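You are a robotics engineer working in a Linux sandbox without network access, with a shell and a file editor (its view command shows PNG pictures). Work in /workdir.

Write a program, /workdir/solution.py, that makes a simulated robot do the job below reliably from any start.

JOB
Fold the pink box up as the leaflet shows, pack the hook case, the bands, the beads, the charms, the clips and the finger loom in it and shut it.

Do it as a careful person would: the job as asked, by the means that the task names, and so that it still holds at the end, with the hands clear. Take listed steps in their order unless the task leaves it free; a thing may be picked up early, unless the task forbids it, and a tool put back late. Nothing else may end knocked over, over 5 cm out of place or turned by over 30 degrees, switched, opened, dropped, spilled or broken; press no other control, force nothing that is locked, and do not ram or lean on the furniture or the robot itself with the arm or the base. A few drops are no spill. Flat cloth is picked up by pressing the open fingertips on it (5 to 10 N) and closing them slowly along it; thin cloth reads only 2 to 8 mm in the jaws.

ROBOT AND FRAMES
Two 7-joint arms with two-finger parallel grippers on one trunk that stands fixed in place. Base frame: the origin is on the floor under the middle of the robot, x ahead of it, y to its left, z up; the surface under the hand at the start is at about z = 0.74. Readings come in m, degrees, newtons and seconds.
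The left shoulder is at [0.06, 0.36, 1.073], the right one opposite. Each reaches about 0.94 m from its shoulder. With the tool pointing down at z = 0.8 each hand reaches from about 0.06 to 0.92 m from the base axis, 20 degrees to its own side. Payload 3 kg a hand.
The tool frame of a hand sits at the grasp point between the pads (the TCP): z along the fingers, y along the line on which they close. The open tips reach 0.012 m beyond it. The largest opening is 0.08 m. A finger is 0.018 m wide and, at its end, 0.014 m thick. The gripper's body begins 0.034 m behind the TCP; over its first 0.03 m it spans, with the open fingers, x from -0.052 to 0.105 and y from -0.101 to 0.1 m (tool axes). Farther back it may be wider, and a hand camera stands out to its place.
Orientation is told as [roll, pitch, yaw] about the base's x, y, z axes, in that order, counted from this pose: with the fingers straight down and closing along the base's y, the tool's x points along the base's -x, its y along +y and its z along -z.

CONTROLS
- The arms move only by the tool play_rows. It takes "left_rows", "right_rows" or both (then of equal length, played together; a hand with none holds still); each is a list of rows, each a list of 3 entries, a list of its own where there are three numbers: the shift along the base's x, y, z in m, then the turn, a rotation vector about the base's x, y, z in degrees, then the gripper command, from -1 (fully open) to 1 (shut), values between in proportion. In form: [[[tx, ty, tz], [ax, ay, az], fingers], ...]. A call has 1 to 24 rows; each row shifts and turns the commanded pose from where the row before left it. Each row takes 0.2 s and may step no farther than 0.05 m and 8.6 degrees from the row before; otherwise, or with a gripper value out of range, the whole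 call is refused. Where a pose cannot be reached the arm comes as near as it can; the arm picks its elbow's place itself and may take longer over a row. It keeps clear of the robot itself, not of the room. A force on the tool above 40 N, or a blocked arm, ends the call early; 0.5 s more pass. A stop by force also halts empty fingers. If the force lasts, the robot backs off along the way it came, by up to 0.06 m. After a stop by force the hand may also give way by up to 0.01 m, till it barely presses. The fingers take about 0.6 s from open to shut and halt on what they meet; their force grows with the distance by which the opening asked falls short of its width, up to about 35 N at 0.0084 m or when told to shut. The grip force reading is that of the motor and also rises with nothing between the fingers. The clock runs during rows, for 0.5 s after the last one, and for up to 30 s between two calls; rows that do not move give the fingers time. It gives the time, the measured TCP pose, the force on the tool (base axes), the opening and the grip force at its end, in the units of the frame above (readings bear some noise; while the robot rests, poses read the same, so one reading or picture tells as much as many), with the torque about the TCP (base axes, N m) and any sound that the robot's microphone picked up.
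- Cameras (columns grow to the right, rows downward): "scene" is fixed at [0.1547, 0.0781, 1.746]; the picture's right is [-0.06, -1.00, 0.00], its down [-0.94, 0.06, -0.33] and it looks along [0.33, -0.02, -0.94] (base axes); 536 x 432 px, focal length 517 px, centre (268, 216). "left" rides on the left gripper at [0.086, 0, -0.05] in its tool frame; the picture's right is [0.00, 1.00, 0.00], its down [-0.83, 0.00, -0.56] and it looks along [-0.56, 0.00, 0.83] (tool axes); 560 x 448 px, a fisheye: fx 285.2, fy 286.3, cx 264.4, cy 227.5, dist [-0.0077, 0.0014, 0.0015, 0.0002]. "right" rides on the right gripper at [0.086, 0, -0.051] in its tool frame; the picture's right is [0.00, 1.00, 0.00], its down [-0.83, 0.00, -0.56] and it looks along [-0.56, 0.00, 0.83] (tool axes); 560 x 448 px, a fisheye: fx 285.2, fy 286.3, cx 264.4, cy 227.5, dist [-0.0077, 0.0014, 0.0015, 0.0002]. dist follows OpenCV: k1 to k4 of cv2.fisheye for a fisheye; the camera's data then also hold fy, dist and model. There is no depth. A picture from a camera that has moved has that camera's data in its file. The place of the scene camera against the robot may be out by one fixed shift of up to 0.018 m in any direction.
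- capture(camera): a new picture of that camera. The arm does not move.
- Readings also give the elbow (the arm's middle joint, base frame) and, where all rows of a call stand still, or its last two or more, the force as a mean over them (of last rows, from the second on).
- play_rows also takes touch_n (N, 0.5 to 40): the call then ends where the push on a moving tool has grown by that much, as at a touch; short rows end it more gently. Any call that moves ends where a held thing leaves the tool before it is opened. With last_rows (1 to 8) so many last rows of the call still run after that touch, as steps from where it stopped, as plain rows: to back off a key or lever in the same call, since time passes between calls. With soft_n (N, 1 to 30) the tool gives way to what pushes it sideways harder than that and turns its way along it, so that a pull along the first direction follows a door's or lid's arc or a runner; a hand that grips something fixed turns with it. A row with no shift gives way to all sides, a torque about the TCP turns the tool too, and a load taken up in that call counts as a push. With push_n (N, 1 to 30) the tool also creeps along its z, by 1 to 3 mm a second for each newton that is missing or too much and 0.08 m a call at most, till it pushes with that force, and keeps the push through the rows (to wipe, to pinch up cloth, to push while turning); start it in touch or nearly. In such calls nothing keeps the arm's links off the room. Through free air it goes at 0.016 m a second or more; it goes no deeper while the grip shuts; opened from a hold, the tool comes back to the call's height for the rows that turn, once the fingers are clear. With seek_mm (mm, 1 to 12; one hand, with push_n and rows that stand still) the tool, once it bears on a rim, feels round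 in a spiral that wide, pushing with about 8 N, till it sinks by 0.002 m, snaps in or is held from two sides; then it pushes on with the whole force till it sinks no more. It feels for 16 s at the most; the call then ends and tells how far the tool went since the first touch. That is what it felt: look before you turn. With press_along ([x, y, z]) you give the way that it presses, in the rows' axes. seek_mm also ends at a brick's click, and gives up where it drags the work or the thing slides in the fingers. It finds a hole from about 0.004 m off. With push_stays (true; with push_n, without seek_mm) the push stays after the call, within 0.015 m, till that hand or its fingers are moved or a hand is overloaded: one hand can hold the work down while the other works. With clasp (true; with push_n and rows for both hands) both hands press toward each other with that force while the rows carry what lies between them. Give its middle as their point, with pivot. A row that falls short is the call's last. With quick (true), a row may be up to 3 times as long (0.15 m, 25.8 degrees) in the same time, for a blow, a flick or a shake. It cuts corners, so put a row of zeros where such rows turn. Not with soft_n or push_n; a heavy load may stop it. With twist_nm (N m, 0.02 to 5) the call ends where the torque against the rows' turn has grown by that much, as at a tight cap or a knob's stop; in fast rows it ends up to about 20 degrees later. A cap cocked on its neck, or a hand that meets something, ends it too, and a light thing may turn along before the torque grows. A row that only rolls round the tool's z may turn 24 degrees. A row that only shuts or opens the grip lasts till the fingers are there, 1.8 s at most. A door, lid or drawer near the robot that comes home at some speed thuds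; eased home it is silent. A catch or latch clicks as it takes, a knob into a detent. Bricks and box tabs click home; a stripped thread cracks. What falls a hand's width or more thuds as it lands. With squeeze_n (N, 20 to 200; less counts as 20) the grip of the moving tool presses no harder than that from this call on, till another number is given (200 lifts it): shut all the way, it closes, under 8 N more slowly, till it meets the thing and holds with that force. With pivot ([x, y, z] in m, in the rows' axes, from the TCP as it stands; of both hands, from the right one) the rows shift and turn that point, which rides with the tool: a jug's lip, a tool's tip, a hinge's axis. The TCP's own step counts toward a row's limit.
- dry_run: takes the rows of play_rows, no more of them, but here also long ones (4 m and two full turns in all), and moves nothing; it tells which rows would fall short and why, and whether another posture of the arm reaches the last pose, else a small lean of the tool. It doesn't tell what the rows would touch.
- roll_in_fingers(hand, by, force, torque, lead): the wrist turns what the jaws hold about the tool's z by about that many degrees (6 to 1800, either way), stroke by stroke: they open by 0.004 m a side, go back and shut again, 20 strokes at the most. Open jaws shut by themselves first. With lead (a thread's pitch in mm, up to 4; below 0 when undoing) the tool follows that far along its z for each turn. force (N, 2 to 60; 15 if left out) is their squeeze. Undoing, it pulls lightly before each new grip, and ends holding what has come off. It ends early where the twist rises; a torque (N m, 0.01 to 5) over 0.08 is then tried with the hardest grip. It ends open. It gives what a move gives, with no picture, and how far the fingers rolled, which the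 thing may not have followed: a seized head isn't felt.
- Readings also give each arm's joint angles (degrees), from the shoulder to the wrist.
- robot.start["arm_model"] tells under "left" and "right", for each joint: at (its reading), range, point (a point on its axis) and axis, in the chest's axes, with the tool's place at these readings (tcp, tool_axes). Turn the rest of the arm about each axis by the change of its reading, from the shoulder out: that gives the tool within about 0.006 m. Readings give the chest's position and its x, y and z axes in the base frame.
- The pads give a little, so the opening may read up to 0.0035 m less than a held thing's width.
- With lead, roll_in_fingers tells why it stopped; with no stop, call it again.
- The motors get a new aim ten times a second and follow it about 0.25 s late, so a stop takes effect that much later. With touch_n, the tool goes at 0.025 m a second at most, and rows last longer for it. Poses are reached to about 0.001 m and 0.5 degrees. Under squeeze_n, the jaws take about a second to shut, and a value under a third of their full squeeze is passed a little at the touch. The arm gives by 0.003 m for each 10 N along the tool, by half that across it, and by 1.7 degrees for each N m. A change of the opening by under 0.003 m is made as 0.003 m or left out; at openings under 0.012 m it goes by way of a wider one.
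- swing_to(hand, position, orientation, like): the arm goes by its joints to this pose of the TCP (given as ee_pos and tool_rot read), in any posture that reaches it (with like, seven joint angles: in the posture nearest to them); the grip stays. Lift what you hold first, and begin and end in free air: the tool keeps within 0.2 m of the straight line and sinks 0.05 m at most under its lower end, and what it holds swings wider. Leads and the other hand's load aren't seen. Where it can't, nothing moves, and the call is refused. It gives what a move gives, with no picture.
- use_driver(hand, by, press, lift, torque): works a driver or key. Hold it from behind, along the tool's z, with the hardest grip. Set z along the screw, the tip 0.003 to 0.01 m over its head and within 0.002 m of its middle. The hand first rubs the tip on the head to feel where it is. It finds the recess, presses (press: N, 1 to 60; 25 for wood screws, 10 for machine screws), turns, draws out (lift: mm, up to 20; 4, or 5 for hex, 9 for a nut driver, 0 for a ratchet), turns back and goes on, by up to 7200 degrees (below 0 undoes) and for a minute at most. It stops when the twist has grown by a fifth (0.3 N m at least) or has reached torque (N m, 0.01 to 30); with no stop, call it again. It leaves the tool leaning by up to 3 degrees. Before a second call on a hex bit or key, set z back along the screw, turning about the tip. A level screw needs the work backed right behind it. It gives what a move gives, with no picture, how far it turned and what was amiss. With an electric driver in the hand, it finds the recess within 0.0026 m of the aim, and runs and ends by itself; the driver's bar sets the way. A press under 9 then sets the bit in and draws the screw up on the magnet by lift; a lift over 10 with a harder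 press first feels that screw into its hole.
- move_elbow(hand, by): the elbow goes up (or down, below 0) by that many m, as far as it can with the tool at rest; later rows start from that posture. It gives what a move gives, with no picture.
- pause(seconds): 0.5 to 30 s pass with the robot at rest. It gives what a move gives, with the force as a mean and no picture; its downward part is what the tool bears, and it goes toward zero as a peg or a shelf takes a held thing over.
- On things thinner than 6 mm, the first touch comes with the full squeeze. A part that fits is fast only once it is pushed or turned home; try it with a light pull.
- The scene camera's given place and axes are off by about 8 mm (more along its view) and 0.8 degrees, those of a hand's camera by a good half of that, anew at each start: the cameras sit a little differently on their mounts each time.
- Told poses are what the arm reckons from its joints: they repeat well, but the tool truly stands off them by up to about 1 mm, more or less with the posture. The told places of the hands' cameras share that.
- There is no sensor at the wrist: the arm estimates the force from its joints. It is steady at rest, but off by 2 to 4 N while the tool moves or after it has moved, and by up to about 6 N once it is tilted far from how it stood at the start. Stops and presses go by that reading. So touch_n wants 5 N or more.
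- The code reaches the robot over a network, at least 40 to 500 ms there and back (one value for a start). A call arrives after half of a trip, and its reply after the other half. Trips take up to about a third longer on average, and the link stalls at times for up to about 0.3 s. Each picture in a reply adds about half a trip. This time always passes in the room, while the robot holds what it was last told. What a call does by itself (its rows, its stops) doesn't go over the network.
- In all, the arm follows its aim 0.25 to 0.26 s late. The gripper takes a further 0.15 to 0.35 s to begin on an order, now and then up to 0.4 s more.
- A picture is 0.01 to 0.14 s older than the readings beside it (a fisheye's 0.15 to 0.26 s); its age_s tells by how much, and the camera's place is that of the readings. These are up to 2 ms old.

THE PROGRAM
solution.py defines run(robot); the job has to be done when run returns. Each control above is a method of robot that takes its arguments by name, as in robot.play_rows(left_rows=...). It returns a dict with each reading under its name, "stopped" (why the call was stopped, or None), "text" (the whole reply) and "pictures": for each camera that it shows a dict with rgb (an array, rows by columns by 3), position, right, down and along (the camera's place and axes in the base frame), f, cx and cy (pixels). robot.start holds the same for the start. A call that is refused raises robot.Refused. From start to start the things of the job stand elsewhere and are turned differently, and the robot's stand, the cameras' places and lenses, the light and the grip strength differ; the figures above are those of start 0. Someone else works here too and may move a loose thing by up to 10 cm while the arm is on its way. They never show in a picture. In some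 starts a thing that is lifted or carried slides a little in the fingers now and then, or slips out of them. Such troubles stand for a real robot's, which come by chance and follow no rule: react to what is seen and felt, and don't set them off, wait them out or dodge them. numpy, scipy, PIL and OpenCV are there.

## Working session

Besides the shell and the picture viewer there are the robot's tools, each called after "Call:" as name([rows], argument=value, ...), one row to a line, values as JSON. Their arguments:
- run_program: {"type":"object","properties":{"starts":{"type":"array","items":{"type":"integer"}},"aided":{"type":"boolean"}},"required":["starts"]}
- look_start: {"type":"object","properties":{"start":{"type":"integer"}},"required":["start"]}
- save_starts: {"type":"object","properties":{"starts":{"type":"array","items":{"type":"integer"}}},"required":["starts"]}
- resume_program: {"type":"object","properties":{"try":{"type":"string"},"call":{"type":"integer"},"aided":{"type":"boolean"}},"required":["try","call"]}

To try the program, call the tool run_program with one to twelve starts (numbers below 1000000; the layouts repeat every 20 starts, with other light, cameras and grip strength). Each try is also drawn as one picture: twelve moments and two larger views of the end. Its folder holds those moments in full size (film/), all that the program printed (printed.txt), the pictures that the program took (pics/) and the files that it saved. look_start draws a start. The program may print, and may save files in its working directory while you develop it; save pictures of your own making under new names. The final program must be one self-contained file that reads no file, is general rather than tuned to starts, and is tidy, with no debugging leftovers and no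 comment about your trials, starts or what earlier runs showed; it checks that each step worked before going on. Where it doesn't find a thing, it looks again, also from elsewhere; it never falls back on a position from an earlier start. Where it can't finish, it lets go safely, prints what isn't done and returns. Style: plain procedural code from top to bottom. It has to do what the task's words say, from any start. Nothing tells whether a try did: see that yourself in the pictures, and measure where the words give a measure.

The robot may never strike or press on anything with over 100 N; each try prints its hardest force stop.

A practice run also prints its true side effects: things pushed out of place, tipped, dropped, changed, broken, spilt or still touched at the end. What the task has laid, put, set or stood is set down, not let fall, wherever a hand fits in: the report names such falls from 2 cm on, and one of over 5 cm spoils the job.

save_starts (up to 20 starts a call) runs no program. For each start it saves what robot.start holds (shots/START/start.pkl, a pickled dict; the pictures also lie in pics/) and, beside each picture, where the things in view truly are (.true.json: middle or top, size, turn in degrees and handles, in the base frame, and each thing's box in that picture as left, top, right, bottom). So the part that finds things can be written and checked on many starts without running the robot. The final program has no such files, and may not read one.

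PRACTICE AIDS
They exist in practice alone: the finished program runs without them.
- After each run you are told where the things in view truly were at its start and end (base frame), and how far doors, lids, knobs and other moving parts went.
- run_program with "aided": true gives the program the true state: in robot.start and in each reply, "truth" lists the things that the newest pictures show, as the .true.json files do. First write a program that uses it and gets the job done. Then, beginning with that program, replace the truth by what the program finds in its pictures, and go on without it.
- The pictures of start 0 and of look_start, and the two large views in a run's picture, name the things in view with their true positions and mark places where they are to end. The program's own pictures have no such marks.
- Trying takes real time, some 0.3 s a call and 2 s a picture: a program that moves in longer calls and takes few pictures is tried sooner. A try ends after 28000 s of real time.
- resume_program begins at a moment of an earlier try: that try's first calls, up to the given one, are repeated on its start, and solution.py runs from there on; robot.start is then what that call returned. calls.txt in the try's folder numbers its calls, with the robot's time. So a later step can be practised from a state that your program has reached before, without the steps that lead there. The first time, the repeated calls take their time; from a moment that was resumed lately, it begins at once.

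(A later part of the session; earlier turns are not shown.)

```bash
cd /workdir; cat src/c_fold.py src/e_pack.py
```

```text
# ---------------------------------------------------------------- folding

FAR_SIDE = dict(name='far side', at=(81.4, 0), way=0, width=47.1, hand='front', roll=0, lean=24)
NEAR_SIDE = dict(name='near side', at=(-81.4, 0), way=180, width=47.1, hand='lid', roll=180, lean=15)
FAR_WING = dict(name='far wing', at=(77.2, 198), way=0, width=38.6, hand='lid', roll=0, lean=24)
NEAR_WING = dict(name='near wing', at=(-77.2, 198), way=180, width=38.6, hand='lid', roll=180, lean=18)
FRONT = dict(name='front wall', at=(0, -71.6), way=-90, width=99.7, hand='front', roll=180, lean=12)
FLAP = dict(name='flap', at=(0, 251.6), way=90, width=38.1, hand='lid', roll=180, lean=28)
STRIDE = 20.0


def panel_pose(panel, contact, corner, tilt):
    """The pose that brings a point of the fingers to a point given from the panel's crease (x outward)."""
    way = Rz(panel['way'])
    tip = np.array([*panel['at'], 1.5]) + way @ (np.asarray(contact) - tilt @ np.asarray(corner))
    return tip, way @ tilt @ Rz(panel['roll']), STRIDE


def edge_pose(panel, angle, lean, roll, yaw, finger, depth, squeeze):
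    """One finger's outer corner on the upper rim of the panel's edge, depth mm above the finger's end."""
    across = finger * (STRIDE / 2 + 14)
    contact = Ry(-angle) @ [panel['width'] - squeeze, across, 1.5]
    return panel_pose(panel, contact, [-9, across, depth], Ry(lean) @ Rx(roll) @ Rz(yaw))


def push_pose(panel, angle, lean, depth=9.0, squeeze=0.0):
    """Both fingers against the outside of the panel when it stands at that angle."""
    if angle + lean < 90:
        contact, corner = [panel['width'] - squeeze, 0, -1.5], [-9, 0, depth]
    else:
        contact, corner = [panel['width'] - depth, 0, -1.5 - 18 * max(sin(angle + lean - 180), 0)], [-9, 0, 0]
    return panel_pose(panel, Ry(-angle) @ contact, corner, Ry(lean))


def sweep(first, last, each=8.0):
    return np.linspace(first, last, int(abs(last - first) / each) + 2)


def catch_edge(panel):
    """Get the fingers below a flat panel's edge: one drags the edge up, the other steps down beside it."""
    hand, out = panel['hand'], Rz(panel['way'])[:, 0]
    up = np.degrees(7.0 / panel['width'])
    lean = -max(up, 6)
    start = edge_pose(panel, 0, -5, -1, 6, 1, 4, -5)
    travel(**{hand: shifted(start, [0, 0, 7])})
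    move(step=2.5, **{hand: [start]})
    free, squeeze = force(hand) @ out, 7.0
    for _ in range(4):
        move(step=3, **{hand: [edge_pose(panel, 0, -5, -1, 6, 1, 4, squeeze)]})
        push = force(hand) @ out - free
        if push > 10:
            break
        squeeze += (13 - push) / 2
    lift = 0.0
    for _ in range(3):
        move(step=2, turn=3, **{hand: [shifted(edge_pose(panel, up, lean, -1, 6, 1, 4, squeeze), [0, 0, lift])]})
        off = where(hand)[0] - edge_pose(panel, up, lean, -1, 6, 1, 4, 0)[0]
        push = force(hand) @ out - free
        if push < 2.5:
            return None
        if push > 9 and off[2] > -0.5:
            break
        squeeze += max(12 - push, 0) / 2
        lift += max(0.7 - off[2], 0)
    found = dict(panel, at=tuple(panel['at'] + (off @ out) * out[:2]))
    squeeze += off @ out
    roll = np.degrees((5.3 + off[2]) / (STRIDE + 28))
    steps = [edge_pose(found, up, lean, roll, 6, 1, 4, squeeze), edge_pose(found, up, lean, roll, 0, 1, 4, squeeze),
             edge_pose(found, up, lean, roll, -6, -1, 10.1 + off[2], squeeze),
             edge_pose(found, up * 1.6, 0, 0, -6, -1, 10.1 + off[2], squeeze), push_pose(found, up * 2.4, 5, 7, squeeze)]
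    move(step=2.5, turn=4, **{hand: [shifted(pose, [0, 0, lift]) for pose in steps]})
    return found if force(hand) @ out - free > 4 else None


def raise_edge(panel, angle):
    """Bring a flat panel up to that angle, the hand leaning out more as it goes. Notes where the card has slid."""
    hand, lean = panel['hand'], panel['lean']
    for _ in range(2):
        found = catch_edge(panel)
        if found:
            first = np.degrees(21 / panel['width'])
            move(step=7, **{hand: [push_pose(found, a, np.interp(a, [30, 100], [5, lean]), 7, 3)
                                   for a in sweep(first, angle)]})
            return found
        move(step=6, **{hand: [shifted(aimed(hand), Rz(panel['way']) @ [20, 0, 0])]})
    raise Trouble(f"the {panel['name']} would not come up from the table")


def ease_off(panels, angle, leans):
    """Let the panels spring back under the fingers."""
    back = sweep(angle, 0.45 * angle, 14)
    move(step=14, **{p['hand']: [push_pose(p, a, lean, 9, -3) for a in back] + [push_pose(p, back[-1], lean, 9, -14)]
                     for p, lean in zip(panels, leans)})


def pin_beside(panel):
    """Pin the card next to a side or a wing with the hand that is not to fold it."""
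    x, lean = (-55, -25) if panel['way'] == 0 else (35, 22)
    hold_down(other(panel['hand']), x, panel['at'][1], Ry(lean))


def start_side(panel):
    pin_beside(panel)
    raise_edge(panel, 105)
    ease_off([panel], 105, [panel['lean']])


def squeeze_sides(angle):
    """Bend both sides well past upright, each hand backing the other."""
    travel(**{p['hand']: push_pose(p, 45, 0, 9, -10) for p in (FAR_SIDE, NEAR_SIDE)})
    move(step=7, **{p['hand']: [push_pose(p, a, np.interp(a, [75, 120], [0, lean])) for a in sweep(45, angle)]
                    for p, lean in ((FAR_SIDE, 30), (NEAR_SIDE, 16))})
    wait(6)
    ease_off([FAR_SIDE, NEAR_SIDE], angle, [30, 16])


def straighten_sides():
    sides = FAR_SIDE, NEAR_SIDE
    travel(**{p['hand']: push_pose(p, 70, 12, 9, -8) for p in sides})
    move(step=6, **{p['hand']: [push_pose(p, a, 12) for a in (72, 83, 95, 95)] + [push_pose(p, 72, 12)] for p in sides})


def ear_pose(side, end, angle, reach=41.0, gap=30.0):
    """The outer fingertip low against the outside of an ear that is folded in by that angle."""
    along = np.array([-side * sin(angle), end * cos(angle), 0])
    outward = np.array([side * cos(angle), end * sin(angle), 0])
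    clear = 1.5 + np.abs(outward) @ [7, 9, 0]
    finger = np.array([side * 84.0, end * 68.4, np.interp(angle, [0, 90], [9, 16])]) + reach * along + clear * outward
    tilt = Ry(side * np.interp(angle, [70, 120, 160], [11, 0, -9]))
    return finger - tilt @ [side * (gap / 2 + 7), 0, 0], tilt @ Rz(-end * 90), gap


def fold_ears(end, sides, angle):
    """Fold ears at the front (end -1) or the back (end 1) while the other hand pins the card."""
    hand = 'front' if end < 0 else 'lid'
    hold_down(other(hand), 0, -end * 150, Rx(end * 10) @ Rz(end * 90), 22)
    for side in sides:
        travel(**{hand: ear_pose(side, end, -20)})
        move(step=12, **{hand: [ear_pose(side, end, a) for a in sweep(-20, angle, 12)]})
        wait(2.5)
        move(step=16, **{hand: [ear_pose(side, end, a) for a in sweep(angle, 0.4 * angle, 18)]})


def wall_top(front):
    """Where the front wall's upper crease is (y, z) when the wall stands at that angle."""
    return -71.6 - 47.2 * cos(front), 1.5 + 47.2 * sin(front)


def over_pose(found, front, total, lean):
    """Both fingers on the inner wall, a little above the wall's top."""
    y, z = wall_top(front)
    rest = dict(found, at=(0, y + found['at'][1] + 71.6), width=51.2)
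    return shifted(push_pose(rest, total, lean, 20), [0, 0, z - 1.5])


def raise_front():
    """Raise the front wall and bend its top over the ears."""
    hold_down('lid', 0, 30, Rx(-8) @ Rz(-90), 24, 40)
    found = raise_edge(FRONT, 80)
    move(step=7, front=[over_pose(found, 78, 78, 15)])
    move(step=7, front=[over_pose(found, np.interp(a, [78, 110], [78, 90]), a, np.interp(a, [78, 130, 165], [15, 25, 15]))
                        for a in sweep(85, 166)])
    wait(2)
    move(step=12, front=[over_pose(found, *at, 20) for at in ((78, 140), (66, 116), (54, 92), (42, 75))])


def roll_pose(hinge, angle, reach, lean, gap):
    """Jaws across the front wall, the inner fingertip on a panel that points at that angle from its hinge (y, z)."""
    along, outward = np.array([0, -cos(angle), sin(angle)]), np.array([0, -sin(angle), -cos(angle)])
    across = Rx(lean)[:, 1]
    pad = np.array([0, *hinge]) + reach * along + (1.5 + max(-14 * across @ outward, 0)) * outward
    return pad - gap / 2 * across, Rx(lean), gap


def clamp_pose(z, lean, gap):
    """The outer fingertip against the upright front wall, the inner one at height z."""
    across = Rx(lean)[:, 1]
    return np.array([0, -73.5, z - gap * across[2]]) + gap / 2 * across, Rx(lean), gap


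def roll_front():
    """Sweep the inner wall down over the front ears, pressing close to its crease, and pinch it upright."""
    hold_down('lid', 0, 165, Rx(-8) @ Rz(-90), 14)
    path = [roll_pose(wall_top(np.interp(a, [80, 165], [46, 90])), a, np.interp(a, [100, 160], [35, 24]), 30, 43)
            for a in sweep(80, 160)]
    travel(front=shifted(path[0], [0, -10, 0]), z=110)
    move(step=7, front=path)
    move(step=2, turn=2, front=[roll_pose(wall_top(90), *at, 43) for at in ((168, 24, 30), (176, 26, 30), (184, 29, 30), (192, 32, 28))]
         + [clamp_pose(36, 14, 40), clamp_pose(31, 8, 39)])
    wait(2)
    move(step=2, front=[clamp_pose(*at) for at in ((24, 2, 38), (16, 0, 34), (9, 0, 30))])
    move(step=1.5, front=[clamp_pose(*at) for at in ((8, 0, 25), (9, 0, 20), (9, 0, 15))])
    move(step=1, front=[(*clamp_pose(9, 0, 10)[:2], 0)])
    grip('front', 0)
    pinched = opening('front')
    grip('front', 30)
    if pinched > 14:
        raise Trouble('the inner wall would not come down')


def lock_front():
    """Press on the wall's top, so that the tabs click into their slots."""
    top = np.array([0, -65, 56.0]), Rz(90), 60
    travel(front=top)
    move(step=3, front=[raised(top, 39)])


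def attempt(action, *args):
    """Do something that may fail. The next look tells how far it got."""
    try:
        action(*args)
    except Trouble as trouble:
        print(f'Trying again: {trouble}.')
        move(step=10, **{hand: [shifted(aimed(hand), [0, 0, 15])] for hand in S['arm']})


def tries(what, count=4):
    """Counts the tries at a step, and gives up after the last."""
    yield from range(count)
    raise Trouble(what)


def fold_sides():
    for panel in (FAR_SIDE, NEAR_SIDE):
        for _ in tries(f"the {panel['name']} is not raised"):
            clear_way()
            attempt(start_side, panel)
            look('far side', 'near side')
            if S['angles'][panel['name']] > 35:
                break
    for again in tries('the sides do not stay up'):
        attempt(squeeze_sides, 153 + 4 * again)
        S['angles'].update({'far side': 87, 'near side': 87})
        look('far side', 'near side')
        if min(S['angles']['far side'], S['angles']['near side']) > 78:
            break


def fold_all_ears():
    for end, name, angle in ((1, ' back ear', 162), (-1, ' front ear', 146)):
        ears = {1: 'far' + name, -1: 'near' + name}
        left = list(ears)
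        for again in tries(f'a{name} is not folded in'):
            attempt(fold_ears, end, left, angle + 4 * again)
            look('far side', 'near side', *ears.values())
            left = [side for side in ears if S['angles'][ears[side]] < 74]
            if not left:
                break
    for _ in tries('the sides are not upright'):
        attempt(straighten_sides)
        look('far side', 'near side')
        if min(S['angles']['far side'], S['angles']['near side']) > 81:
            break


def fold_front():
    for _ in tries('the front wall is not raised'):
        clear_way()
        attempt(raise_front)
        S['angles'].update({'front wall': 50, 'wall top': 31})
        look('front wall', 'wall top')
        if S['angles']['front wall'] > 35 and S['angles']['wall top'] > 12:
            break
    S['heard'] = ''
    for _ in tries('the tabs have not clicked home'):
        attempt(roll_front)
        attempt(lock_front)
        if 'click' in S['heard']:
            break
        look('front wall', 'wall top')
    S['angles'].update({name: 90 for name in PANELS if 'front' in name or 'side' in name}, **{'wall top': 88, 'inner wall': 92})
    look('far back ear', 'near back ear')


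# ---------------------------------------------------------------- moving the things and the blank

# name, its spot in the tray, the hand's turn there, how far from its middle it is held
PACKING = [('charms', (46.5, -5), 0, 0), ('bands', (-46.5, -5), 0, 0), ('beads', (0, -5), 0, 0),
           ('finger loom', (39, 20), 0, -13), ('clips', (-40, 17), 35, 0), ('hook case', (8, 48), 0, -12)]
HOLD = 4.5


def thing_pose(name):
    """A thing's middle and turn in the box's frame."""
    x, y, yaw = S['things'][name]
    return to_box([x, y, TABLE]), S['mirror'] * (yaw - S['yaw'])


def footprint(name):
    thing, (middle, turn) = THINGS[name], thing_pose(name)
    if thing['length'] == thing['grip']:
        return middle + disc(thing['grip'] / 2, 0)[::3]
    return middle + np.array([[x, y * thing['grip'] / 2, 0] for y in (-1, 1)
                              for x in np.linspace(-0.5, 0.5, 5) * thing['length']]) @ Rz(turn).T


def room(points, obstacles):
    """The least distance from any of the points to the convex hull of any obstacle; below 0 inside one."""
    hulls = [cv2.convexHull(np.float32(obstacle)[:, :2].copy()) for obstacle in obstacles]
    return min([-cv2.pointPolygonTest(hull, (float(p[0]), float(p[1])), True) for hull in hulls for p in points] + [999])


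def leaflet_ground(back):
    """The ground that the leaflet covers, from that far behind its foot."""
    along = (S['leaflet'][1] - S['leaflet'][0]) / 420
    return to_box([[*(end + depth * along[::-1] * [1, -1]), TABLE] for end in S['leaflet'] for depth in (back, 200)])


def neighbours(name):
    return [footprint(each) for each in S['things'] if each != name]


def plan_grip(hand, name, offset):
    """The pose in which to take a thing, turned so that fingers and hand have the most room."""
    thing, (middle, turn) = THINGS[name], thing_pose(name)
    out = 1 if hand == 'front' else -1
    turns = out * np.arange(-45, 106, 15) if thing['length'] == thing['grip'] else [out * ((out * turn + 60) % 180 - 60)]
    body = np.array([[x, y, 0] for x in (-35, 52) for y in (-101, -50, 0, 50, 101)] + [[-105, -20, 0], [-105, 20, 0]])
    others, plans = neighbours(name), []
    for turn in turns:
        for spare in (20, 12):
            gap, tip = thing['grip'] + spare, middle + Rz(turn) @ [offset, 0, HOLD]
            fingers = np.array([[x, side * (gap / 2 + y), 0] for x in (-9, 0, 9) for y in (0, 15) for side in (-1, 1)])
            free = min(room(tip + fingers @ Rz(turn).T, others), 6) + min(room(tip + body @ Rz(turn).T, [leaflet_ground(22)]), 15)
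            plans.append((free + spare / 10 - abs(turn) / 100, (tip, Rz(turn), gap)))
    return max(plans, key=lambda plan: plan[0])[1]


def pick(name, offset=0.0):
    """Look at a thing from close by and grip it. Returns the hand that holds it."""
    for _ in tries(f'the {name} cannot be picked up', 6):
        hand, expected = 'lid' if thing_pose(name)[0][1] > 0 else 'front', S['things'][name]
        retire(other(hand))
        views = pictures(**{hand: raised(plan_grip(hand, name, offset), 115)})
        found = find_thing(views, name)
        if found is None:
            search_for(name)
            continue
        note_things(views)
        seen_thing(name)  #DEV
        if np.linalg.norm(found[:2] - expected[:2]) > 30:
            continue
        pose = plan_grip(hand, name, offset)
        move(**{hand: [raised(pose, 50), raised(pose, 30)]})
        if not move(step=5, options=dict(touch_n=10), **{hand: [pose]}):
            grip(hand, 0, dict(squeeze_n=25))
            if abs(opening(hand) - THINGS[name]['grip'] + 1) < 3:
                return hand
            grip(hand, pose[2])


def in_fingers(hand, name):
    """Where the held thing's colour is in the hand's picture."""
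    view = photograph(S['arm'][hand])
    x, y = np.int32(project(view, measured(S['arm'][hand])[0]))
    moments = cv2.moments(coloured(view, name, 0.35)[y - 90:y + 110, x - 70:x + 70])
    return np.array([moments['m10'], moments['m01']]) / max(moments['m00'], 1)


def carry(name, spot, turn, offset, floor):
    """Take a thing to a spot and set it down. Returns the hand, or None if the thing slipped on the way."""
    hand = pick(name, offset)
    before = in_fingers(hand, name)
    goal = np.array([*spot, floor + HOLD + 0.3]) + Rz(turn) @ [offset, 0, 0], Rz(turn), 0
    stop = travel(z=68, carrying=True, **{hand: raised(goal, 68)})
    log('INHAND', name, before, in_fingers(hand, name) - before)  #DEV
    stop = stop or move(step=20, carrying=True, **{hand: [raised(goal, floor + 32)]})
    stop = stop or move(step=5, options=dict(touch_n=10), carrying=True, **{hand: [goal]})
    if stop and 'left the tool' in stop:
        return None
    grip(hand, opening(hand) + 7)
    move(step=15, **{hand: [raised(aimed(hand), 34)]})
    S['things'][name] = np.array([*to_world([*spot, 0])[:2], S['yaw'] + S['mirror'] * turn])
    return hand


def blank_ground(pose, margin):
    """The ground that a flat blank with that pose covers, with a margin."""
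    corners = np.array([[x, y, 0] for x, y in symmetric([(77, -174), (129, -129), (129, 122), (116, 229), (61, 290)])])
    corners = (corners[:, None] + disc(margin, 0)[::4]).reshape(-1, 3)
    return to_box(corners @ (Rz(pose[2]) @ S['flip']).T + [*pose[:2], TABLE])


def park(name, keep_free):
    """Move a thing to the nearest bare spot off the ground that is to be kept free."""
    start, radius, spots = thing_pose(name)[0], THINGS[name]['length'] / 2, []
    others = neighbours(name)
    for x in range(260, 760, 20):
        for y in range(-520, 621, 20):
            spot = to_box([x, y, TABLE])
            if (on_table((x, y), radius + 25) and 250 < np.hypot(x - 60, abs(y) - 360) < 680 and spot[1] * start[1] > 0
                    and room([spot], keep_free) > radius + 12 and room([spot], others) > radius + 30
                    and room([spot], [leaflet_ground(0)]) > 115):
                busy = S['clutter'][int((x - PLAN[0, 0, 0]) / GRID), int((y - PLAN[0, 0, 1]) / GRID)]
                spots.append((np.linalg.norm(spot - start) + 2000 * busy, tuple(spot[:2])))
    if not spots:
        raise Trouble(f'there is no room to put the {name} aside')
    carry(name, min(spots)[1], 0, 0, 0)


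def clear_way(goal=None):
    """Put aside whatever lies where the blank is, where it is to go, or where the fingers need room. Tells if any did."""
    for again in tries('the table round the blank cannot be cleared', 10):
        last = S['pose'] if goal is None else goal
        keep_free = [np.vstack([blank_ground(S['pose'], 20), blank_ground(last, 45)]) if goal is not None else blank_ground(last, 28)]
        in_the_way = [name for name in S['things'] if name not in S['packed'] and room(footprint(name), keep_free) < 0]
        if not in_the_way:
            if again and goal is None:
                look()
            return again > 0
        park(max(in_the_way, key=lambda name: room(footprint(name), neighbours(name))), keep_free)


def slide_blank(goal):
    """Press on both ends of the blank and take it to that pose."""
    hold_down('front', 0, -110, Rz(90), 16)
    hold_down('lid', 0, 200, Rz(-90), 16)
    paths = {hand: [] for hand in S['arm']}
    for part in np.linspace(0, 1, 5)[1:]:
        x, y, yaw = S['pose'] + part * (goal - S['pose'])
        for hand, path in paths.items():
            (tip, tilt, gap), turn = aimed(hand), Rz(S['mirror'] * (yaw - S['yaw']))
            path.append((to_box([x, y, TABLE]) + turn @ tip, turn @ tilt, gap))
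    move(step=12, turn=3, **paths)
    S['pose'] = goal.copy()
    move(step=10, **{hand: [raised(aimed(hand), 20)] for hand in paths})
    set_frame(*goal, S['mirror'])


def place_blank():
    """Bring the blank square to the robot, where both hands reach all round it, and sight the cameras in on it."""
    for _ in tries('the blank cannot be slid into place', 6):
        set_frame(*S['place'], S['mirror'])
        clear_way(S['place'])
        set_frame(*S['pose'], S['mirror'])
        views = look()
        if np.all(np.abs(S['pose'] - S['place']) < [10, 15, 3.5]):
            break
        attempt(slide_blank, S['place'])
    views += pictures(front=over(-10, -70, 150, 45), lid=over(-10, 190, 150, -45))
    views += pictures(front=over(-30, -70, 170, 0), lid=over(-30, 190, 170, 0))
    S['pose'], _, share = fit_box(views, S['pose'], {}, reaches=(6, 3, 2), calibrate=True)
    seen(S['pose'], {}, share, ())  #DEV
    set_frame(*S['pose'], S['mirror'])


# ---------------------------------------------------------------- packing

def nudge(hand, x, y0, y1):
    """Push a jar toward the front wall with the shut fingers."""
    high = np.array([x, y0 + 42, 34.0]), np.eye(3), 0
    grip(hand, 0)
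    move(step=14, **{hand: [high]})
    move(step=7, **{hand: [raised(high, 9)]})
    move(step=6, **{hand: [(np.array([x, y1 + 35.5, 9]), np.eye(3), 0), (np.array([x, y1 + 40, 9]), np.eye(3), 0)]})


def pack():
    for name, spot, turn, offset in PACKING:
        for _ in tries(f'the {name} is not packed'):
            hand = carry(name, spot, turn, offset, 3)
            if hand:
                break
        S['packed'].append(name)
        if THINGS[name]['grip'] > 40:
            nudge(hand, *spot, -33)
    views = pictures(**{hand: over(26, 0, 150, 0)})
    for name in THINGS:
        found = find_thing(views, name, 3)
        if found is not None:
            S['things'][name] = found
            seen_thing(name)  #DEV
        log('PACKED', name, None if found is None else thing_pose(name))  #DEV
    look()
```

```bash
cd /workdir; cat src/f_shut.py src/g_main.py src/y_dev.py; cat dev/v.py dev/last.sh dev/l.sh dev/mont.py; ls runs/063_start0 runs/063_start0/pics | head -120
```

```text
# ---------------------------------------------------------------- shutting

def slide_tray(goal):
    """Take the tray by its front wall to that pose."""
    travel(front=(np.array([0, -68.0, 33]), np.eye(3), 34))
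    grip('front', 0, dict(squeeze_n=20))
    held = aimed('front')
    S['pose'] = goal.copy()
    set_frame(*goal, S['mirror'])
    move(step=20, turn=3, front=[held])
    grip('front', 34)


def crease_wing(panel, height):
    """Bend a wing right over, down to that height above the lid, so that it comes to rest just past upright."""
    pin_beside(panel)
    hand, lean = panel['hand'], panel['lean']
    if S['angles'].get(panel['name'], 0) < 25:
        panel = raise_edge(panel, 100)
    else:
        first = S['angles'][panel['name']] - 15
        travel(**{hand: push_pose(panel, first, lean, 7, -8)})
        move(step=7, **{hand: [push_pose(panel, a, lean, 7, 3) for a in sweep(first, 100)]})
    flat = panel_pose(panel, [-17, 0, height], [9, 0, 0], Ry(lean))
    move(step=7, **{hand: [push_pose(panel, a, lean, 7, 3) for a in sweep(100, 140)] + [shifted(flat, [0, 0, 5]), flat]})
    wait(2.5)
    move(step=10, **{hand: [shifted(flat, [0, 0, 8])] + [push_pose(panel, a, lean, 7) for a in sweep(135, 80, 14)]})


def crease_flap():
    """Bend the flap no farther than upright, so that it will spring against the front wall and hold the lid."""
    hold_down('front', 0, 145, Rx(18) @ Rz(90), 28)
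    ease_off([raise_edge(FLAP, 92)], 92, [FLAP['lean']])


def fold_lid_edges():
    attempt(slide_tray, np.array([S['place'][0], -115 * S['mirror'], 0]))
    look()
    for panel in (FAR_WING, NEAR_WING):
        for again in tries(f"the {panel['name']} does not stay upright"):
            attempt(crease_wing, panel, max(7 - 2.5 * again, 0))
            S['angles'][panel['name']] = 90
            look(panel['name'])
            if S['angles'][panel['name']] > 86:
                break
    for _ in tries('the flap is not folded'):
        attempt(crease_flap)
        S['angles']['flap'] = 44
        look('flap')
        if S['angles']['flap'] > 30:
            break


def on_lid(total, along, out=0.0):
    """A point on the lid's outside, when the lid stands at that angle to the table and the back wall has gone first."""
    return np.array([0, 71.6, 1.5]) + Rx(min(0.87 * total, 90)) @ [0, 46.8, 0] + Rx(total) @ [0, along, -out]


def flap_pose(total, flap, lean=30):
    """Both fingers behind the flap, which stands at that angle to the lid."""
    _, y, z = on_lid(total, 133.2)
    tip, tilt, _ = push_pose(dict(FLAP, at=(0, y)), total + flap, lean, 12)
    return tip + [0, 0, z - 1.5], tilt, 50


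def lid_pose(total, along, lean):
    """Open jaws, their one finger on the lid's outside and the other behind it."""
    out = 1.5 + 14 * max(sin(total + lean - 180), 0) + (133.2 - along) * max(-cos(total + lean), 0) * (total + lean < 90)
    return on_lid(total, along, out) + Rx(-lean) @ [0, 54, 0], Rx(-lean), 80


def straddle_pose(total):
    """Open jaws, one finger behind the back wall and the other on top of the lid."""
    back, hinge, along = np.array([0, 74.5, 42.0]), on_lid(total, 0, 1.5), Rx(total)[:, 1]
    ahead = (back - hinge) @ along
    top = hinge + along * (ahead + np.sqrt(ahead ** 2 + 80 ** 2 - (back - hinge) @ (back - hinge)))
    return (back + top) / 2, Rx(-np.degrees(np.arcsin((top - back)[2] / 80))), 80


def tuck_pose(total, flap, lean=30, reach=30.0):
    """Both fingertips on the outside of the flap, that far from its crease."""
    out = 1.5 + (FLAP['width'] - reach) * np.tan(np.radians(max(270 - lean - total - flap, 0)))
    corner = on_lid(total, 133.2) + [0, 3.3, 0] + Rx(total + flap) @ [0, reach, -out]
    return corner - Rx(lean) @ [0, 9, 0], Rx(lean) @ Rz(90), 50


def hold_tray():
    top = np.array([0, -73, 58.0]), Rx(35) @ Rz(90), 60
    travel(front=top)
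    move(step=3, front=[raised(top, 42)])


def raise_back():
    """Lift the lid by its flap until the back wall stands, and let it spring back part of the way."""
    hold_tray()
    travel(lid=shifted(flap_pose(0, 40), [0, 12, 0]))
    move(step=5, lid=[flap_pose(0, 45), flap_pose(2, 62)])
    move(step=14, lid=[flap_pose(t, 62) for t in sweep(2, 108)])
    wait(2)
    move(step=14, lid=[flap_pose(t, np.interp(t, [45, 105], [45, 60])) for t in sweep(108, 40)])
    move(step=20, lid=[shifted(aimed('lid'), [0, 25, 0])])


def close_lid():
    """Bring the lid down with one hand while the other tucks the flap in."""
    first = lid_pose(35, 122, 40)
    move(step=20, lid=[shifted(first, [0, 25, 25]), first])
    move(step=14, lid=[lid_pose(t, 122, 38) for t in sweep(35, 117)])
    move(step=10, lid=[lid_pose(120, 88, 40), lid_pose(134, 88, 45)])
    away = shifted(aimed('front'), [0, -10, 20])
    move(step=14, front=[away, shifted(away, [0, -55, 5]), shifted(tuck_pose(150, 45), [0, -25, 5]), tuck_pose(150, 45)],
         lid=[lid_pose(134, 88, 45), straddle_pose(142), straddle_pose(150), straddle_pose(150)])
    tuck = (150, 58), (151, 72), (153, 86), (155, 96), (158, 98), (161, 98), (162, 98)
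    for total, flap in tuck:
        move(step=4, front=[tuck_pose(total, flap)], lid=[straddle_pose(total - 1)])
    move(step=3, lid=[straddle_pose(165), straddle_pose(167)])
    move(step=4, front=[shifted(aimed('front'), [0, -16, 5]), shifted(aimed('front'), [0, -60, 15])])
    move(step=4, lid=[straddle_pose(t) for t in (172, 177, 182)])
    wait(3)
    move(step=3, lid=[shifted(aimed('lid'), [0, 4, 20])])


def shut():
    raise_back()
    close_lid()
    S['angles'].update({'back wall': 87, 'lid': 93, 'flap': 86})
    look()
    pictures(front=over(-120, -20, 120, 0), lid=rest_pose('lid'))


# ---------------------------------------------------------------- the job

STEPS = [(survey, 'finding the box and the things'), (place_blank, 'laying the blank straight'),
         (fold_sides, 'raising the sides'), (fold_all_ears, 'folding the ears'), (fold_front, 'rolling the front wall'),
         (pack, 'packing'), (fold_lid_edges, 'folding the wings and the flap'), (shut, 'shutting the lid')]


def run(robot):
    begin(robot)
    for number, (step, _) in enumerate(STEPS):
        if skip(number):  #DEV
            continue  #DEV
        try:
            step()
        except (Trouble, robot.Refused) as trouble:
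            print(f'Stopped: {trouble}. Not done: ' + ', '.join(what for _, what in STEPS[number:]) + '.')
            break
    else:
        print('The box is folded, packed and shut.')
    retire('front', 'lid')
    finish()  #DEV


np.set_printoptions(precision=1,suppress=True,linewidth=200,legacy='1.25')
import json,sys,pickle
_f=open('log.txt','w'); T={}; _g=open('joints.txt','w')
RESUME=None; LAST=99; OFF=0
def log(*a): print(*a,file=_f,flush=True)
def short(n): return ''.join(w[:2] for w in n.split())
def tname(n):
    m=S['mirror']>0
    return 'pink box '+n.replace('far ','right ' if m else 'left ').replace('near ','left ' if m else 'right ').replace('wing','lid wing').replace('flap','lid flap')
def note(r):
    new=[t['name'] for t in r.get('truth',[])]; s=''
    for t in r.get('truth',[]):
        o=T.get(t['name'])
        if o and 'centre' in t and not t['name'].startswith('pink box ') and np.linalg.norm(np.subtract(o['centre'],t['centre']))>.012 and S['last'].get('left_finger_gap') and t['name']!=S.get('inhand'): s+=f" MOVED {t['name']} {np.round(np.subtract(t['centre'],o['centre'])*1000)}"
        if t.get('tilt',0)>12: s+=f" TILT {t['name']} {t['tilt']}"
        T[t['name']]=t
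    if not new or 'origin' not in S: return ''
    s+=' '+' '.join(f"{short(n)}={T[tname(n)]['now']:.0f}" for n in PANELS if tname(n) in new and abs(T[tname(n)].get('now',0)-S['angles'].get(n,0))>4)
    if 'pink box' in new: b=T['pink box']; s+=f" |{np.round(to_box(np.array(b['centre'])*1000)).astype(int)} {(b['yaw']-S['yaw']+90)%180-90:.0f} {b['tilt']}"
    return s
def num(): return S['robot']._n-1+OFF
def trace(hs):
    r=S['last']; s=''
    print(json.dumps({k:v for k,v in r.items() if k.startswith(('left','right','time'))}|{'n':num()},default=lambda a:a.tolist()),file=_g,flush=True)
    for h in hs: s+=f" {h[0]}{where(h)[0]} F{np.round(force(h)).astype(int)} g{opening(h):.0f}"
    extra=[l[:160] for l in r['text'].split('\n') if not l.startswith(('left_','right_','chest','time','left joints','right joints','stops so far'))]
    fr=sys._getframe(1); names=[]
    while fr and fr.f_code.co_name!='run':
        if fr.f_code.co_name not in ('move','<dictcomp>','<listcomp>'): names.append(fr.f_code.co_name)
        fr=fr.f_back
    log(f"[{num()}] {'<'.join(names[:2])}{s}",extra or '',note(r))
def photograph(arm):
    r=S['robot'].capture(camera=arm); log(f"[{num()}] cap",arm,note(r)); return prepare(r['pictures'][arm],arm)
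def seen(pose,angles,share,moved):
    b=T.get('pink box'); e=''
    if b: e=f"err {(pose[:2]-np.array(b['centre'][:2])*1000)} {(pose[2]-b['yaw']+90)%180-90:.1f}"
    log(f"[{num()}] SEEN {pose} {share:.2f} {e}",' '.join(f"{short(n)}={angles[n]:.0f}"+(f"/{T[tname(n)]['now']:.0f}" if tname(n) in T else '') for n in moved))
def seen_thing(n):
    t=T.get(n)
    if t: log(f"[{num()}] THING {n} err {S['things'][n][:2]-np.array(t['centre'][:2])*1000} {(S['things'][n][2]-t['yaw']+90)%180-90 if n[0] in 'hf' else 0:.0f}")
def skip(number):
    global OFF
    if RESUME:
        if number==0:
            st=RESUME['S']; OFF=RESUME['call']
            S.update(mount={k:np.array(v) for k,v in st['mount'].items()},things={k:np.array(v) for k,v in st['things'].items()},angles=st['angles'],packed=st['packed'],edge=st['edge'],clutter=np.zeros(PLAN.shape[:2]),**{k:np.array(st[k]) for k in ('pose','place','leaflet')})
            set_frame(*S['pose'],st['mirror']); note(S['last'])
        if number<RESUME['step']: return True
    if number:
        json.dump(dict(step=number,call=num(),S={k:S[k] for k in ('mount','things','angles','packed','edge','pose','place','leaflet','mirror')}),open(f'state{number}.json','w'),default=lambda a:a.tolist())
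    if number==1: log('PLACE',S['place'],'edge',S['edge'][0],'leaflet',S['leaflet'].ravel(),'mirror',S['mirror'])
    log(f"[{num()}] STEP {number} t={S['last']['time']:.0f}")
    return number>LAST
def finish():
    r=S['robot'].capture(camera='scene'); note(r); log('END',f"t={S['last']['time']:.0f}",' '.join(f"{short(n)}={T[tname(n)]['now']:.0f}" for n in PANELS if tname(n) in T and 'now' in T[tname(n)]))
_print=print
def print(*a,**k):
    if 'file' not in k: log('PRINT',*a)
    _print(*a,**k)
import sys,glob,json,os,pickle
import numpy as np
from PIL import Image
src=''.join(open(f).read() for f in sorted(glob.glob('/workdir/src/[a-x]_*.py')))
exec(compile(src,'src','exec'))
S['mount']={'left':np.zeros(6),'right':np.zeros(6)}
def loadview(f):
    c=json.load(open(f[:-4]+'.json')); c['rgb']=np.array(Image.open(f).convert('RGB')); v=prepare(c,'left' if 'left' in f else 'right'); v['file']=f; v['raw']=c['rgb']; return v
def runviews(d,lo=1,hi=10**9):
    return [loadview(f) for f in sorted(glob.glob(f'/workdir/runs/{d}/pics/*.png'),key=lambda f:int(os.path.basename(f).split('_')[0])) if 'scene' not in f and lo<=int(os.path.basename(f).split('_')[0])<=hi]
def truth(s):
    T={}
    for c in ('scene','left','right'):
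        for t in json.load(open(f'/workdir/shots/{s%20}/pics/000_{c}.true.json'))['things']: T[t['name']]=t
    return T
def truepose(s):
    T=truth(s); b=T['pink box']; c=np.array(b['centre'][:2])*1000
    P=[];Q=[]
    for n,q in (('lid flap',251.6),('lid',118.4),('back wall',71.6),('front wall',-71.6),('wall top',-118.8),('inner wall',-125.7)):
        if 'pink box '+n in T: P.append(np.array(T['pink box '+n]['pivot'][:2])*1000); Q.append(q)
    P.append(c);Q.append(0); A=np.c_[np.ones(len(Q)),Q]; k=np.linalg.lstsq(A,np.array(P),rcond=None)[0]
    return np.array([*k[0],np.degrees(np.arctan2(-k[1][0],k[1][1]))])
S.update(angles={},things={},packed=[]); set_frame(420,0,0,1)
def seen(pose,angles,share,moved): print('   seen',pose,round(share,2),{n:round(angles[n]) for n in moved})
def loadstate(d,n):
    st=json.load(open(f'/workdir/runs/{d}/state{n}.json'))['S']
    S.update(mount={k:np.array(v) for k,v in st['mount'].items()},things={k:np.array(v) for k,v in st['things'].items()},angles=st['angles'],packed=st['packed'],edge=st['edge'],**{k:np.array(st[k]) for k in ('pose','place','leaflet')}); set_frame(*S['pose'],st['mirror'])
#!/bin/bash
d=${1:-$(ls -d /workdir/runs/* | sort -V | tail -1)}; echo $d
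grep -v -P "^\[[0-9]+\] (travel|wait) [^']*$" $d/log.txt | sed -E 's/\[ +/[/g; s/ +/ /g; s/\. / /g; s/\.\]/]/g' | cut -c1-250; ls $d/pics | grep png | grep -v 000_ | tr '\n' ' '
#!/bin/bash
/workdir/dev/last.sh $2 | sed -E "s/ ($1)=-?[0-9]+//g"
import sys,glob
from PIL import Image
import numpy as np
d=sys.argv[1]; pat=sys.argv[2]; crop=[int(v) for v in sys.argv[3].split(',')] if len(sys.argv)>3 else None; sc=float(sys.argv[4]) if len(sys.argv)>4 else 1; cols=int(sys.argv[5]) if len(sys.argv)>5 else 3
fs=[f for f in sorted(glob.glob(f'{d}/{pat}.png')) if '/000_' not in f]
ims=[Image.open(f).convert('RGB') for f in fs]
if crop: ims=[i.crop(crop) for i in ims]
ims=[i.resize((int(i.width*sc),int(i.height*sc)),Image.LANCZOS) for i in ims]
w=max(i.width for i in ims);h=max(i.height for i in ims); cols=min(cols,len(ims)); rows=-(-len(ims)//cols)
o=Image.new('RGB',(w*cols,h*rows))
for k,i in enumerate(ims): o.paste(i,(k%cols*w,k//cols*h))
o.save('/workdir/view/m.png'); print([f.split('/')[-1] for f in fs])
runs/063_start0:
calls.txt
film
film.png
joints.txt
log.txt
pics
printed.txt
solution.py

runs/063_start0/pics:
000_left.json
000_left.png
000_right.json
000_right.png
000_scene.json
000_scene.png
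005_left.json
005_left.png
006_right.json
006_right.png
009_left.json
009_left.png
010_right.json
010_right.png
012_left.json
012_left.png
013_right.json
013_right.png
016_left.json
016_left.png
017_right.json
017_right.png
019_right.json
019_right.png
020_left.json
020_left.png
021_scene.json
021_scene.png
067_right.json
067_right.png
068_left.json
068_left.png
069_scene.json
069_scene.png
079_right.json
079_right.png
080_left.json
080_left.png
081_scene.json
081_scene.png
101_right.json
101_right.png
102_left.json
102_left.png
103_scene.json
103_scene.png
122_right.json
122_right.png
123_left.json
123_left.png
124_scene.json
124_scene.png
130_right.json
130_right.png
131_left.json
131_left.png
132_scene.json
132_scene.png
151_right.json
151_right.png
152_left.json
152_left.png
153_scene.json
153_scene.png
174_right.json
174_right.png
175_left.json
175_left.png
176_scene.json
176_scene.png
```

```bash
cd /workdir; python3 dev/mont.py runs/063_start0/pics '[01][0-9][0-9]_[lr]*' 0,0,560,448 0.7 4 >/dev/null; python3 - <<'E'
from PIL import Image
fs=['067_right','068_left','079_right','080_left','101_right','102_left','122_right','123_left','130_right']
o=Image.new('RGB',(560*3,448*3))
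for k,f in enumerate(fs): o.paste(Image.open(f'/workdir/runs/063_start0/pics/{f}.png'),(k%3*560,k//3*448))
o.save('/workdir/view/m.png')
E
grep -n "cap" runs/063_start0/log.txt | cut -c1-220; tail -60 runs/063_start0/solution.py
```

```text
4:[4] cap lid  |[127 -35   1] -3 0
5:[5] cap front  |[127 -35   1] -3 0
7:[7] cap lid  |[127 -35   1] -3 0
8:[8] cap front  |[127 -35   1] -3 0
10:[10] cap lid  |[127 -35   1] -3 0
11:[11] cap front  |[127 -35   1] -3 0
13:[13] cap lid  |[127 -35   1] -3 0
14:[14] cap front  |[127 -35   1] -3 0
16:[16] cap front  |[0 0 1] -3 0
17:[17] cap lid  |[0 0 1] -3 0
18:[18] cap scene  |[0 0 1] -3 0
54:[53] cap front  |[ 1 -2  1] -4 0
55:[54] cap lid  |[ 1 -2  1] -4 0
56:[55] cap scene  |[ 1 -2  1] -4 0
64:[62] cap front lefrea=-8 rifrea=-5 |[ 1 -1  2] -4 0
65:[63] cap lid lefrea=-8 rifrea=-5 |[ 1 -1  2] -4 0
66:[64] cap scene lefrea=-8 rifrea=-5 |[ 1 -1  2] -4 0
83:[80] cap front lefrea=-8 rifrea=-5 |[0 0 2] -4 0
84:[81] cap lid lefrea=-8 rifrea=-5 |[0 0 2] -4 0
85:[82] cap scene lefrea=-8 rifrea=-5 |[0 0 2] -4 0
102:[98] cap front lefrea=82 rifrea=84 |[0 0 2] -4 0
103:[99] cap lid lefrea=82 rifrea=84 |[0 0 2] -4 0
104:[100] cap scene lefrea=82 rifrea=84 |[0 0 2] -4 0
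110:[105] cap front lefrea=82 rifrea=84 |[0 0 2] -4 0
111:[106] cap lid lefrea=82 rifrea=84 |[0 0 2] -4 0
112:[107] cap scene lefrea=82 rifrea=84 |[0 0 2] -4 0
130:[124] cap front frwa=50 lefrea=84 rifrea=84 wato=31 |[1 1 1] -4 0
131:[125] cap lid frwa=50 lefrea=84 rifrea=84 wato=31 |[1 1 1] -4 0
132:[126] cap scene frwa=50 lefrea=84 rifrea=84 wato=31 |[1 1 1] -4 0
154:[145] cap front frwa=89 inwa=91 lefrea=90 rifrea=90 wato=88 |[1 0 2] -4 0
155:[146] cap lid frwa=89 inwa=91 lefrea=90 rifrea=90 wato=88 |[1 0 2] -4 0
156:[147] cap scene frwa=89 inwa=91 wato=88 |[1 0 2] -4 0
    back, hinge, along = np.array([x, 74.5, 42.0]), on_lid(total, 0, 1.5) + [x, 0, 0], Rx(total)[:, 1]
    ahead = (back - hinge) @ along
    top = hinge + along * (ahead + np.sqrt(ahead ** 2 + 80 ** 2 - (back - hinge) @ (back - hinge)))
    return (back + top) / 2, Rx(-np.degrees(np.arcsin((top - back)[2] / 80))), 80


np.set_printoptions(precision=1,suppress=True,linewidth=200)
_f=open('log.txt','w'); T={}; _g=open('joints.txt','w')
HIDE=[]
TRAY=['front wall','inner wall','wall top','left side','right side','left front ear','right front ear']
def log(*a): print(*a,file=_f,flush=True)
def note(r):
    new=[t['name'] for t in r.get('truth',[])]
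    for t in r.get('truth',[]): T[t['name']]=t
    if not new or 'origin' not in S: return ''
    s=' '.join(f"{''.join(w[:2] for w in n[9:].split())}={T[n]['now']:.0f}" for n in sorted(new) if abs(T[n].get('now',0))>1.9 and n[9:] not in HIDE)
    if 'pink box' in new: b=T['pink box']; s+=f" |{np.round(to_box(np.array(b['centre'])*1000)).astype(int)} {b['yaw']:.0f} {b['tilt']}"
    return s
def trace(hs):
    r=S['last']; s=''
    import json; print(json.dumps({k:v for k,v in r.items() if k.startswith(('left','right','time'))}|{'n':S['robot']._n-1},default=lambda a:a.tolist()),file=_g,flush=True)
    for h in hs: s+=f" {h[0]}{where(h)[0]} F{np.round(force(h)).astype(int)} g{opening(h):.0f}"
    extra=[l[:160] for l in r['text'].split('\n') if not l.startswith(('left_','right_','chest','time','left joints','right joints','stops so far'))]
    import sys
    fr=sys._getframe(1); names=[]
    while fr and fr.f_code.co_name!='run': 
        if fr.f_code.co_name not in ('move','<dictcomp>','<listcomp>'): names.append(fr.f_code.co_name)
        fr=fr.f_back
    log(f"[{S['robot']._n-1}] {names[0] if names else ''}{s}",extra or '',note(r))
def cap(c):
    r=S['robot'].capture(camera=S['arm'].get(c,c)); log(f"[{S['robot']._n-1}] cap",c,note(r)); return r
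def truebox(yaw=None):
    b=T['pink box']; y=b['yaw']; m=1 if abs(y)<90 else -1
    set_frame(b['centre'][0]*1000,b['centre'][1]*1000,(y if m>0 else (y+360)%360-180) if yaw is None else yaw,m)

T0={'bands':dict(centre=[.43,.358,.75],yaw=0),'beads':dict(centre=[.73,.337,.75],yaw=0),'charms':dict(centre=[.5,.336,.75],yaw=0),'clips':dict(centre=[.497,-.255,.748],yaw=0),'hook':dict(centre=[.468,-.328,.748],yaw=177),'loom':dict(centre=[.58,-.271,.751],yaw=-18)}
def th(n,w):
    t=T0[n]; p=to_box(np.array(t['centre'])*1000); return p[0],p[1],(t['yaw']-S['yaw']+90)%180-90 if w<30 else 0,w

def look():
    retire('front','lid'); cap('scene'); truebox(); log('FRAME',S['origin'],S['yaw'])
def views(tag):
    travel(front=(np.array([0,-150,190.]),Rz(90),80),lid=(np.array([0,200,190.]),Rz(-90),80))
    cap('front'); cap('lid'); cap('scene'); truebox(); log('LOOK',tag,S['robot']._n-3,S['origin'],S['yaw'])
def run(robot):
    begin(robot); note(robot.start); set_frame(420,0,0,1)
    elbows_out()
    for y,z,yaw,pitch in ((170,230,0,0),(200,250,90,0),(500,290,90,0),(170,150,45,15)):
        travel(lid=(np.array([0,y,z]),Rz(-yaw)@Ry(pitch),80),front=(np.array([0,-y,z]),Rz(yaw)@Ry(pitch),80))
        cap('lid'); cap('front')
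    b=T['pink box']
    if abs(b['centre'][0]-.547)>.003 or abs(b['centre'][1]+.035)>.003: return
    truebox(); views('flat')
    start_pair(FAR_SIDE,NEAR_SIDE,105); views('sides')
    squeeze_pair(FAR_SIDE,NEAR_SIDE,153); views('squeezed')
    fold_ears(1,162); views('back ears')
    fold_ears(-1,146); views('front ears')
    straighten_sides(); views('straight')
    raise_front(); views('front')
    hold_down('lid',0,165,Rx(-8)@Rz(-90),14); roll_front(); lock_front(); views('locked')
```

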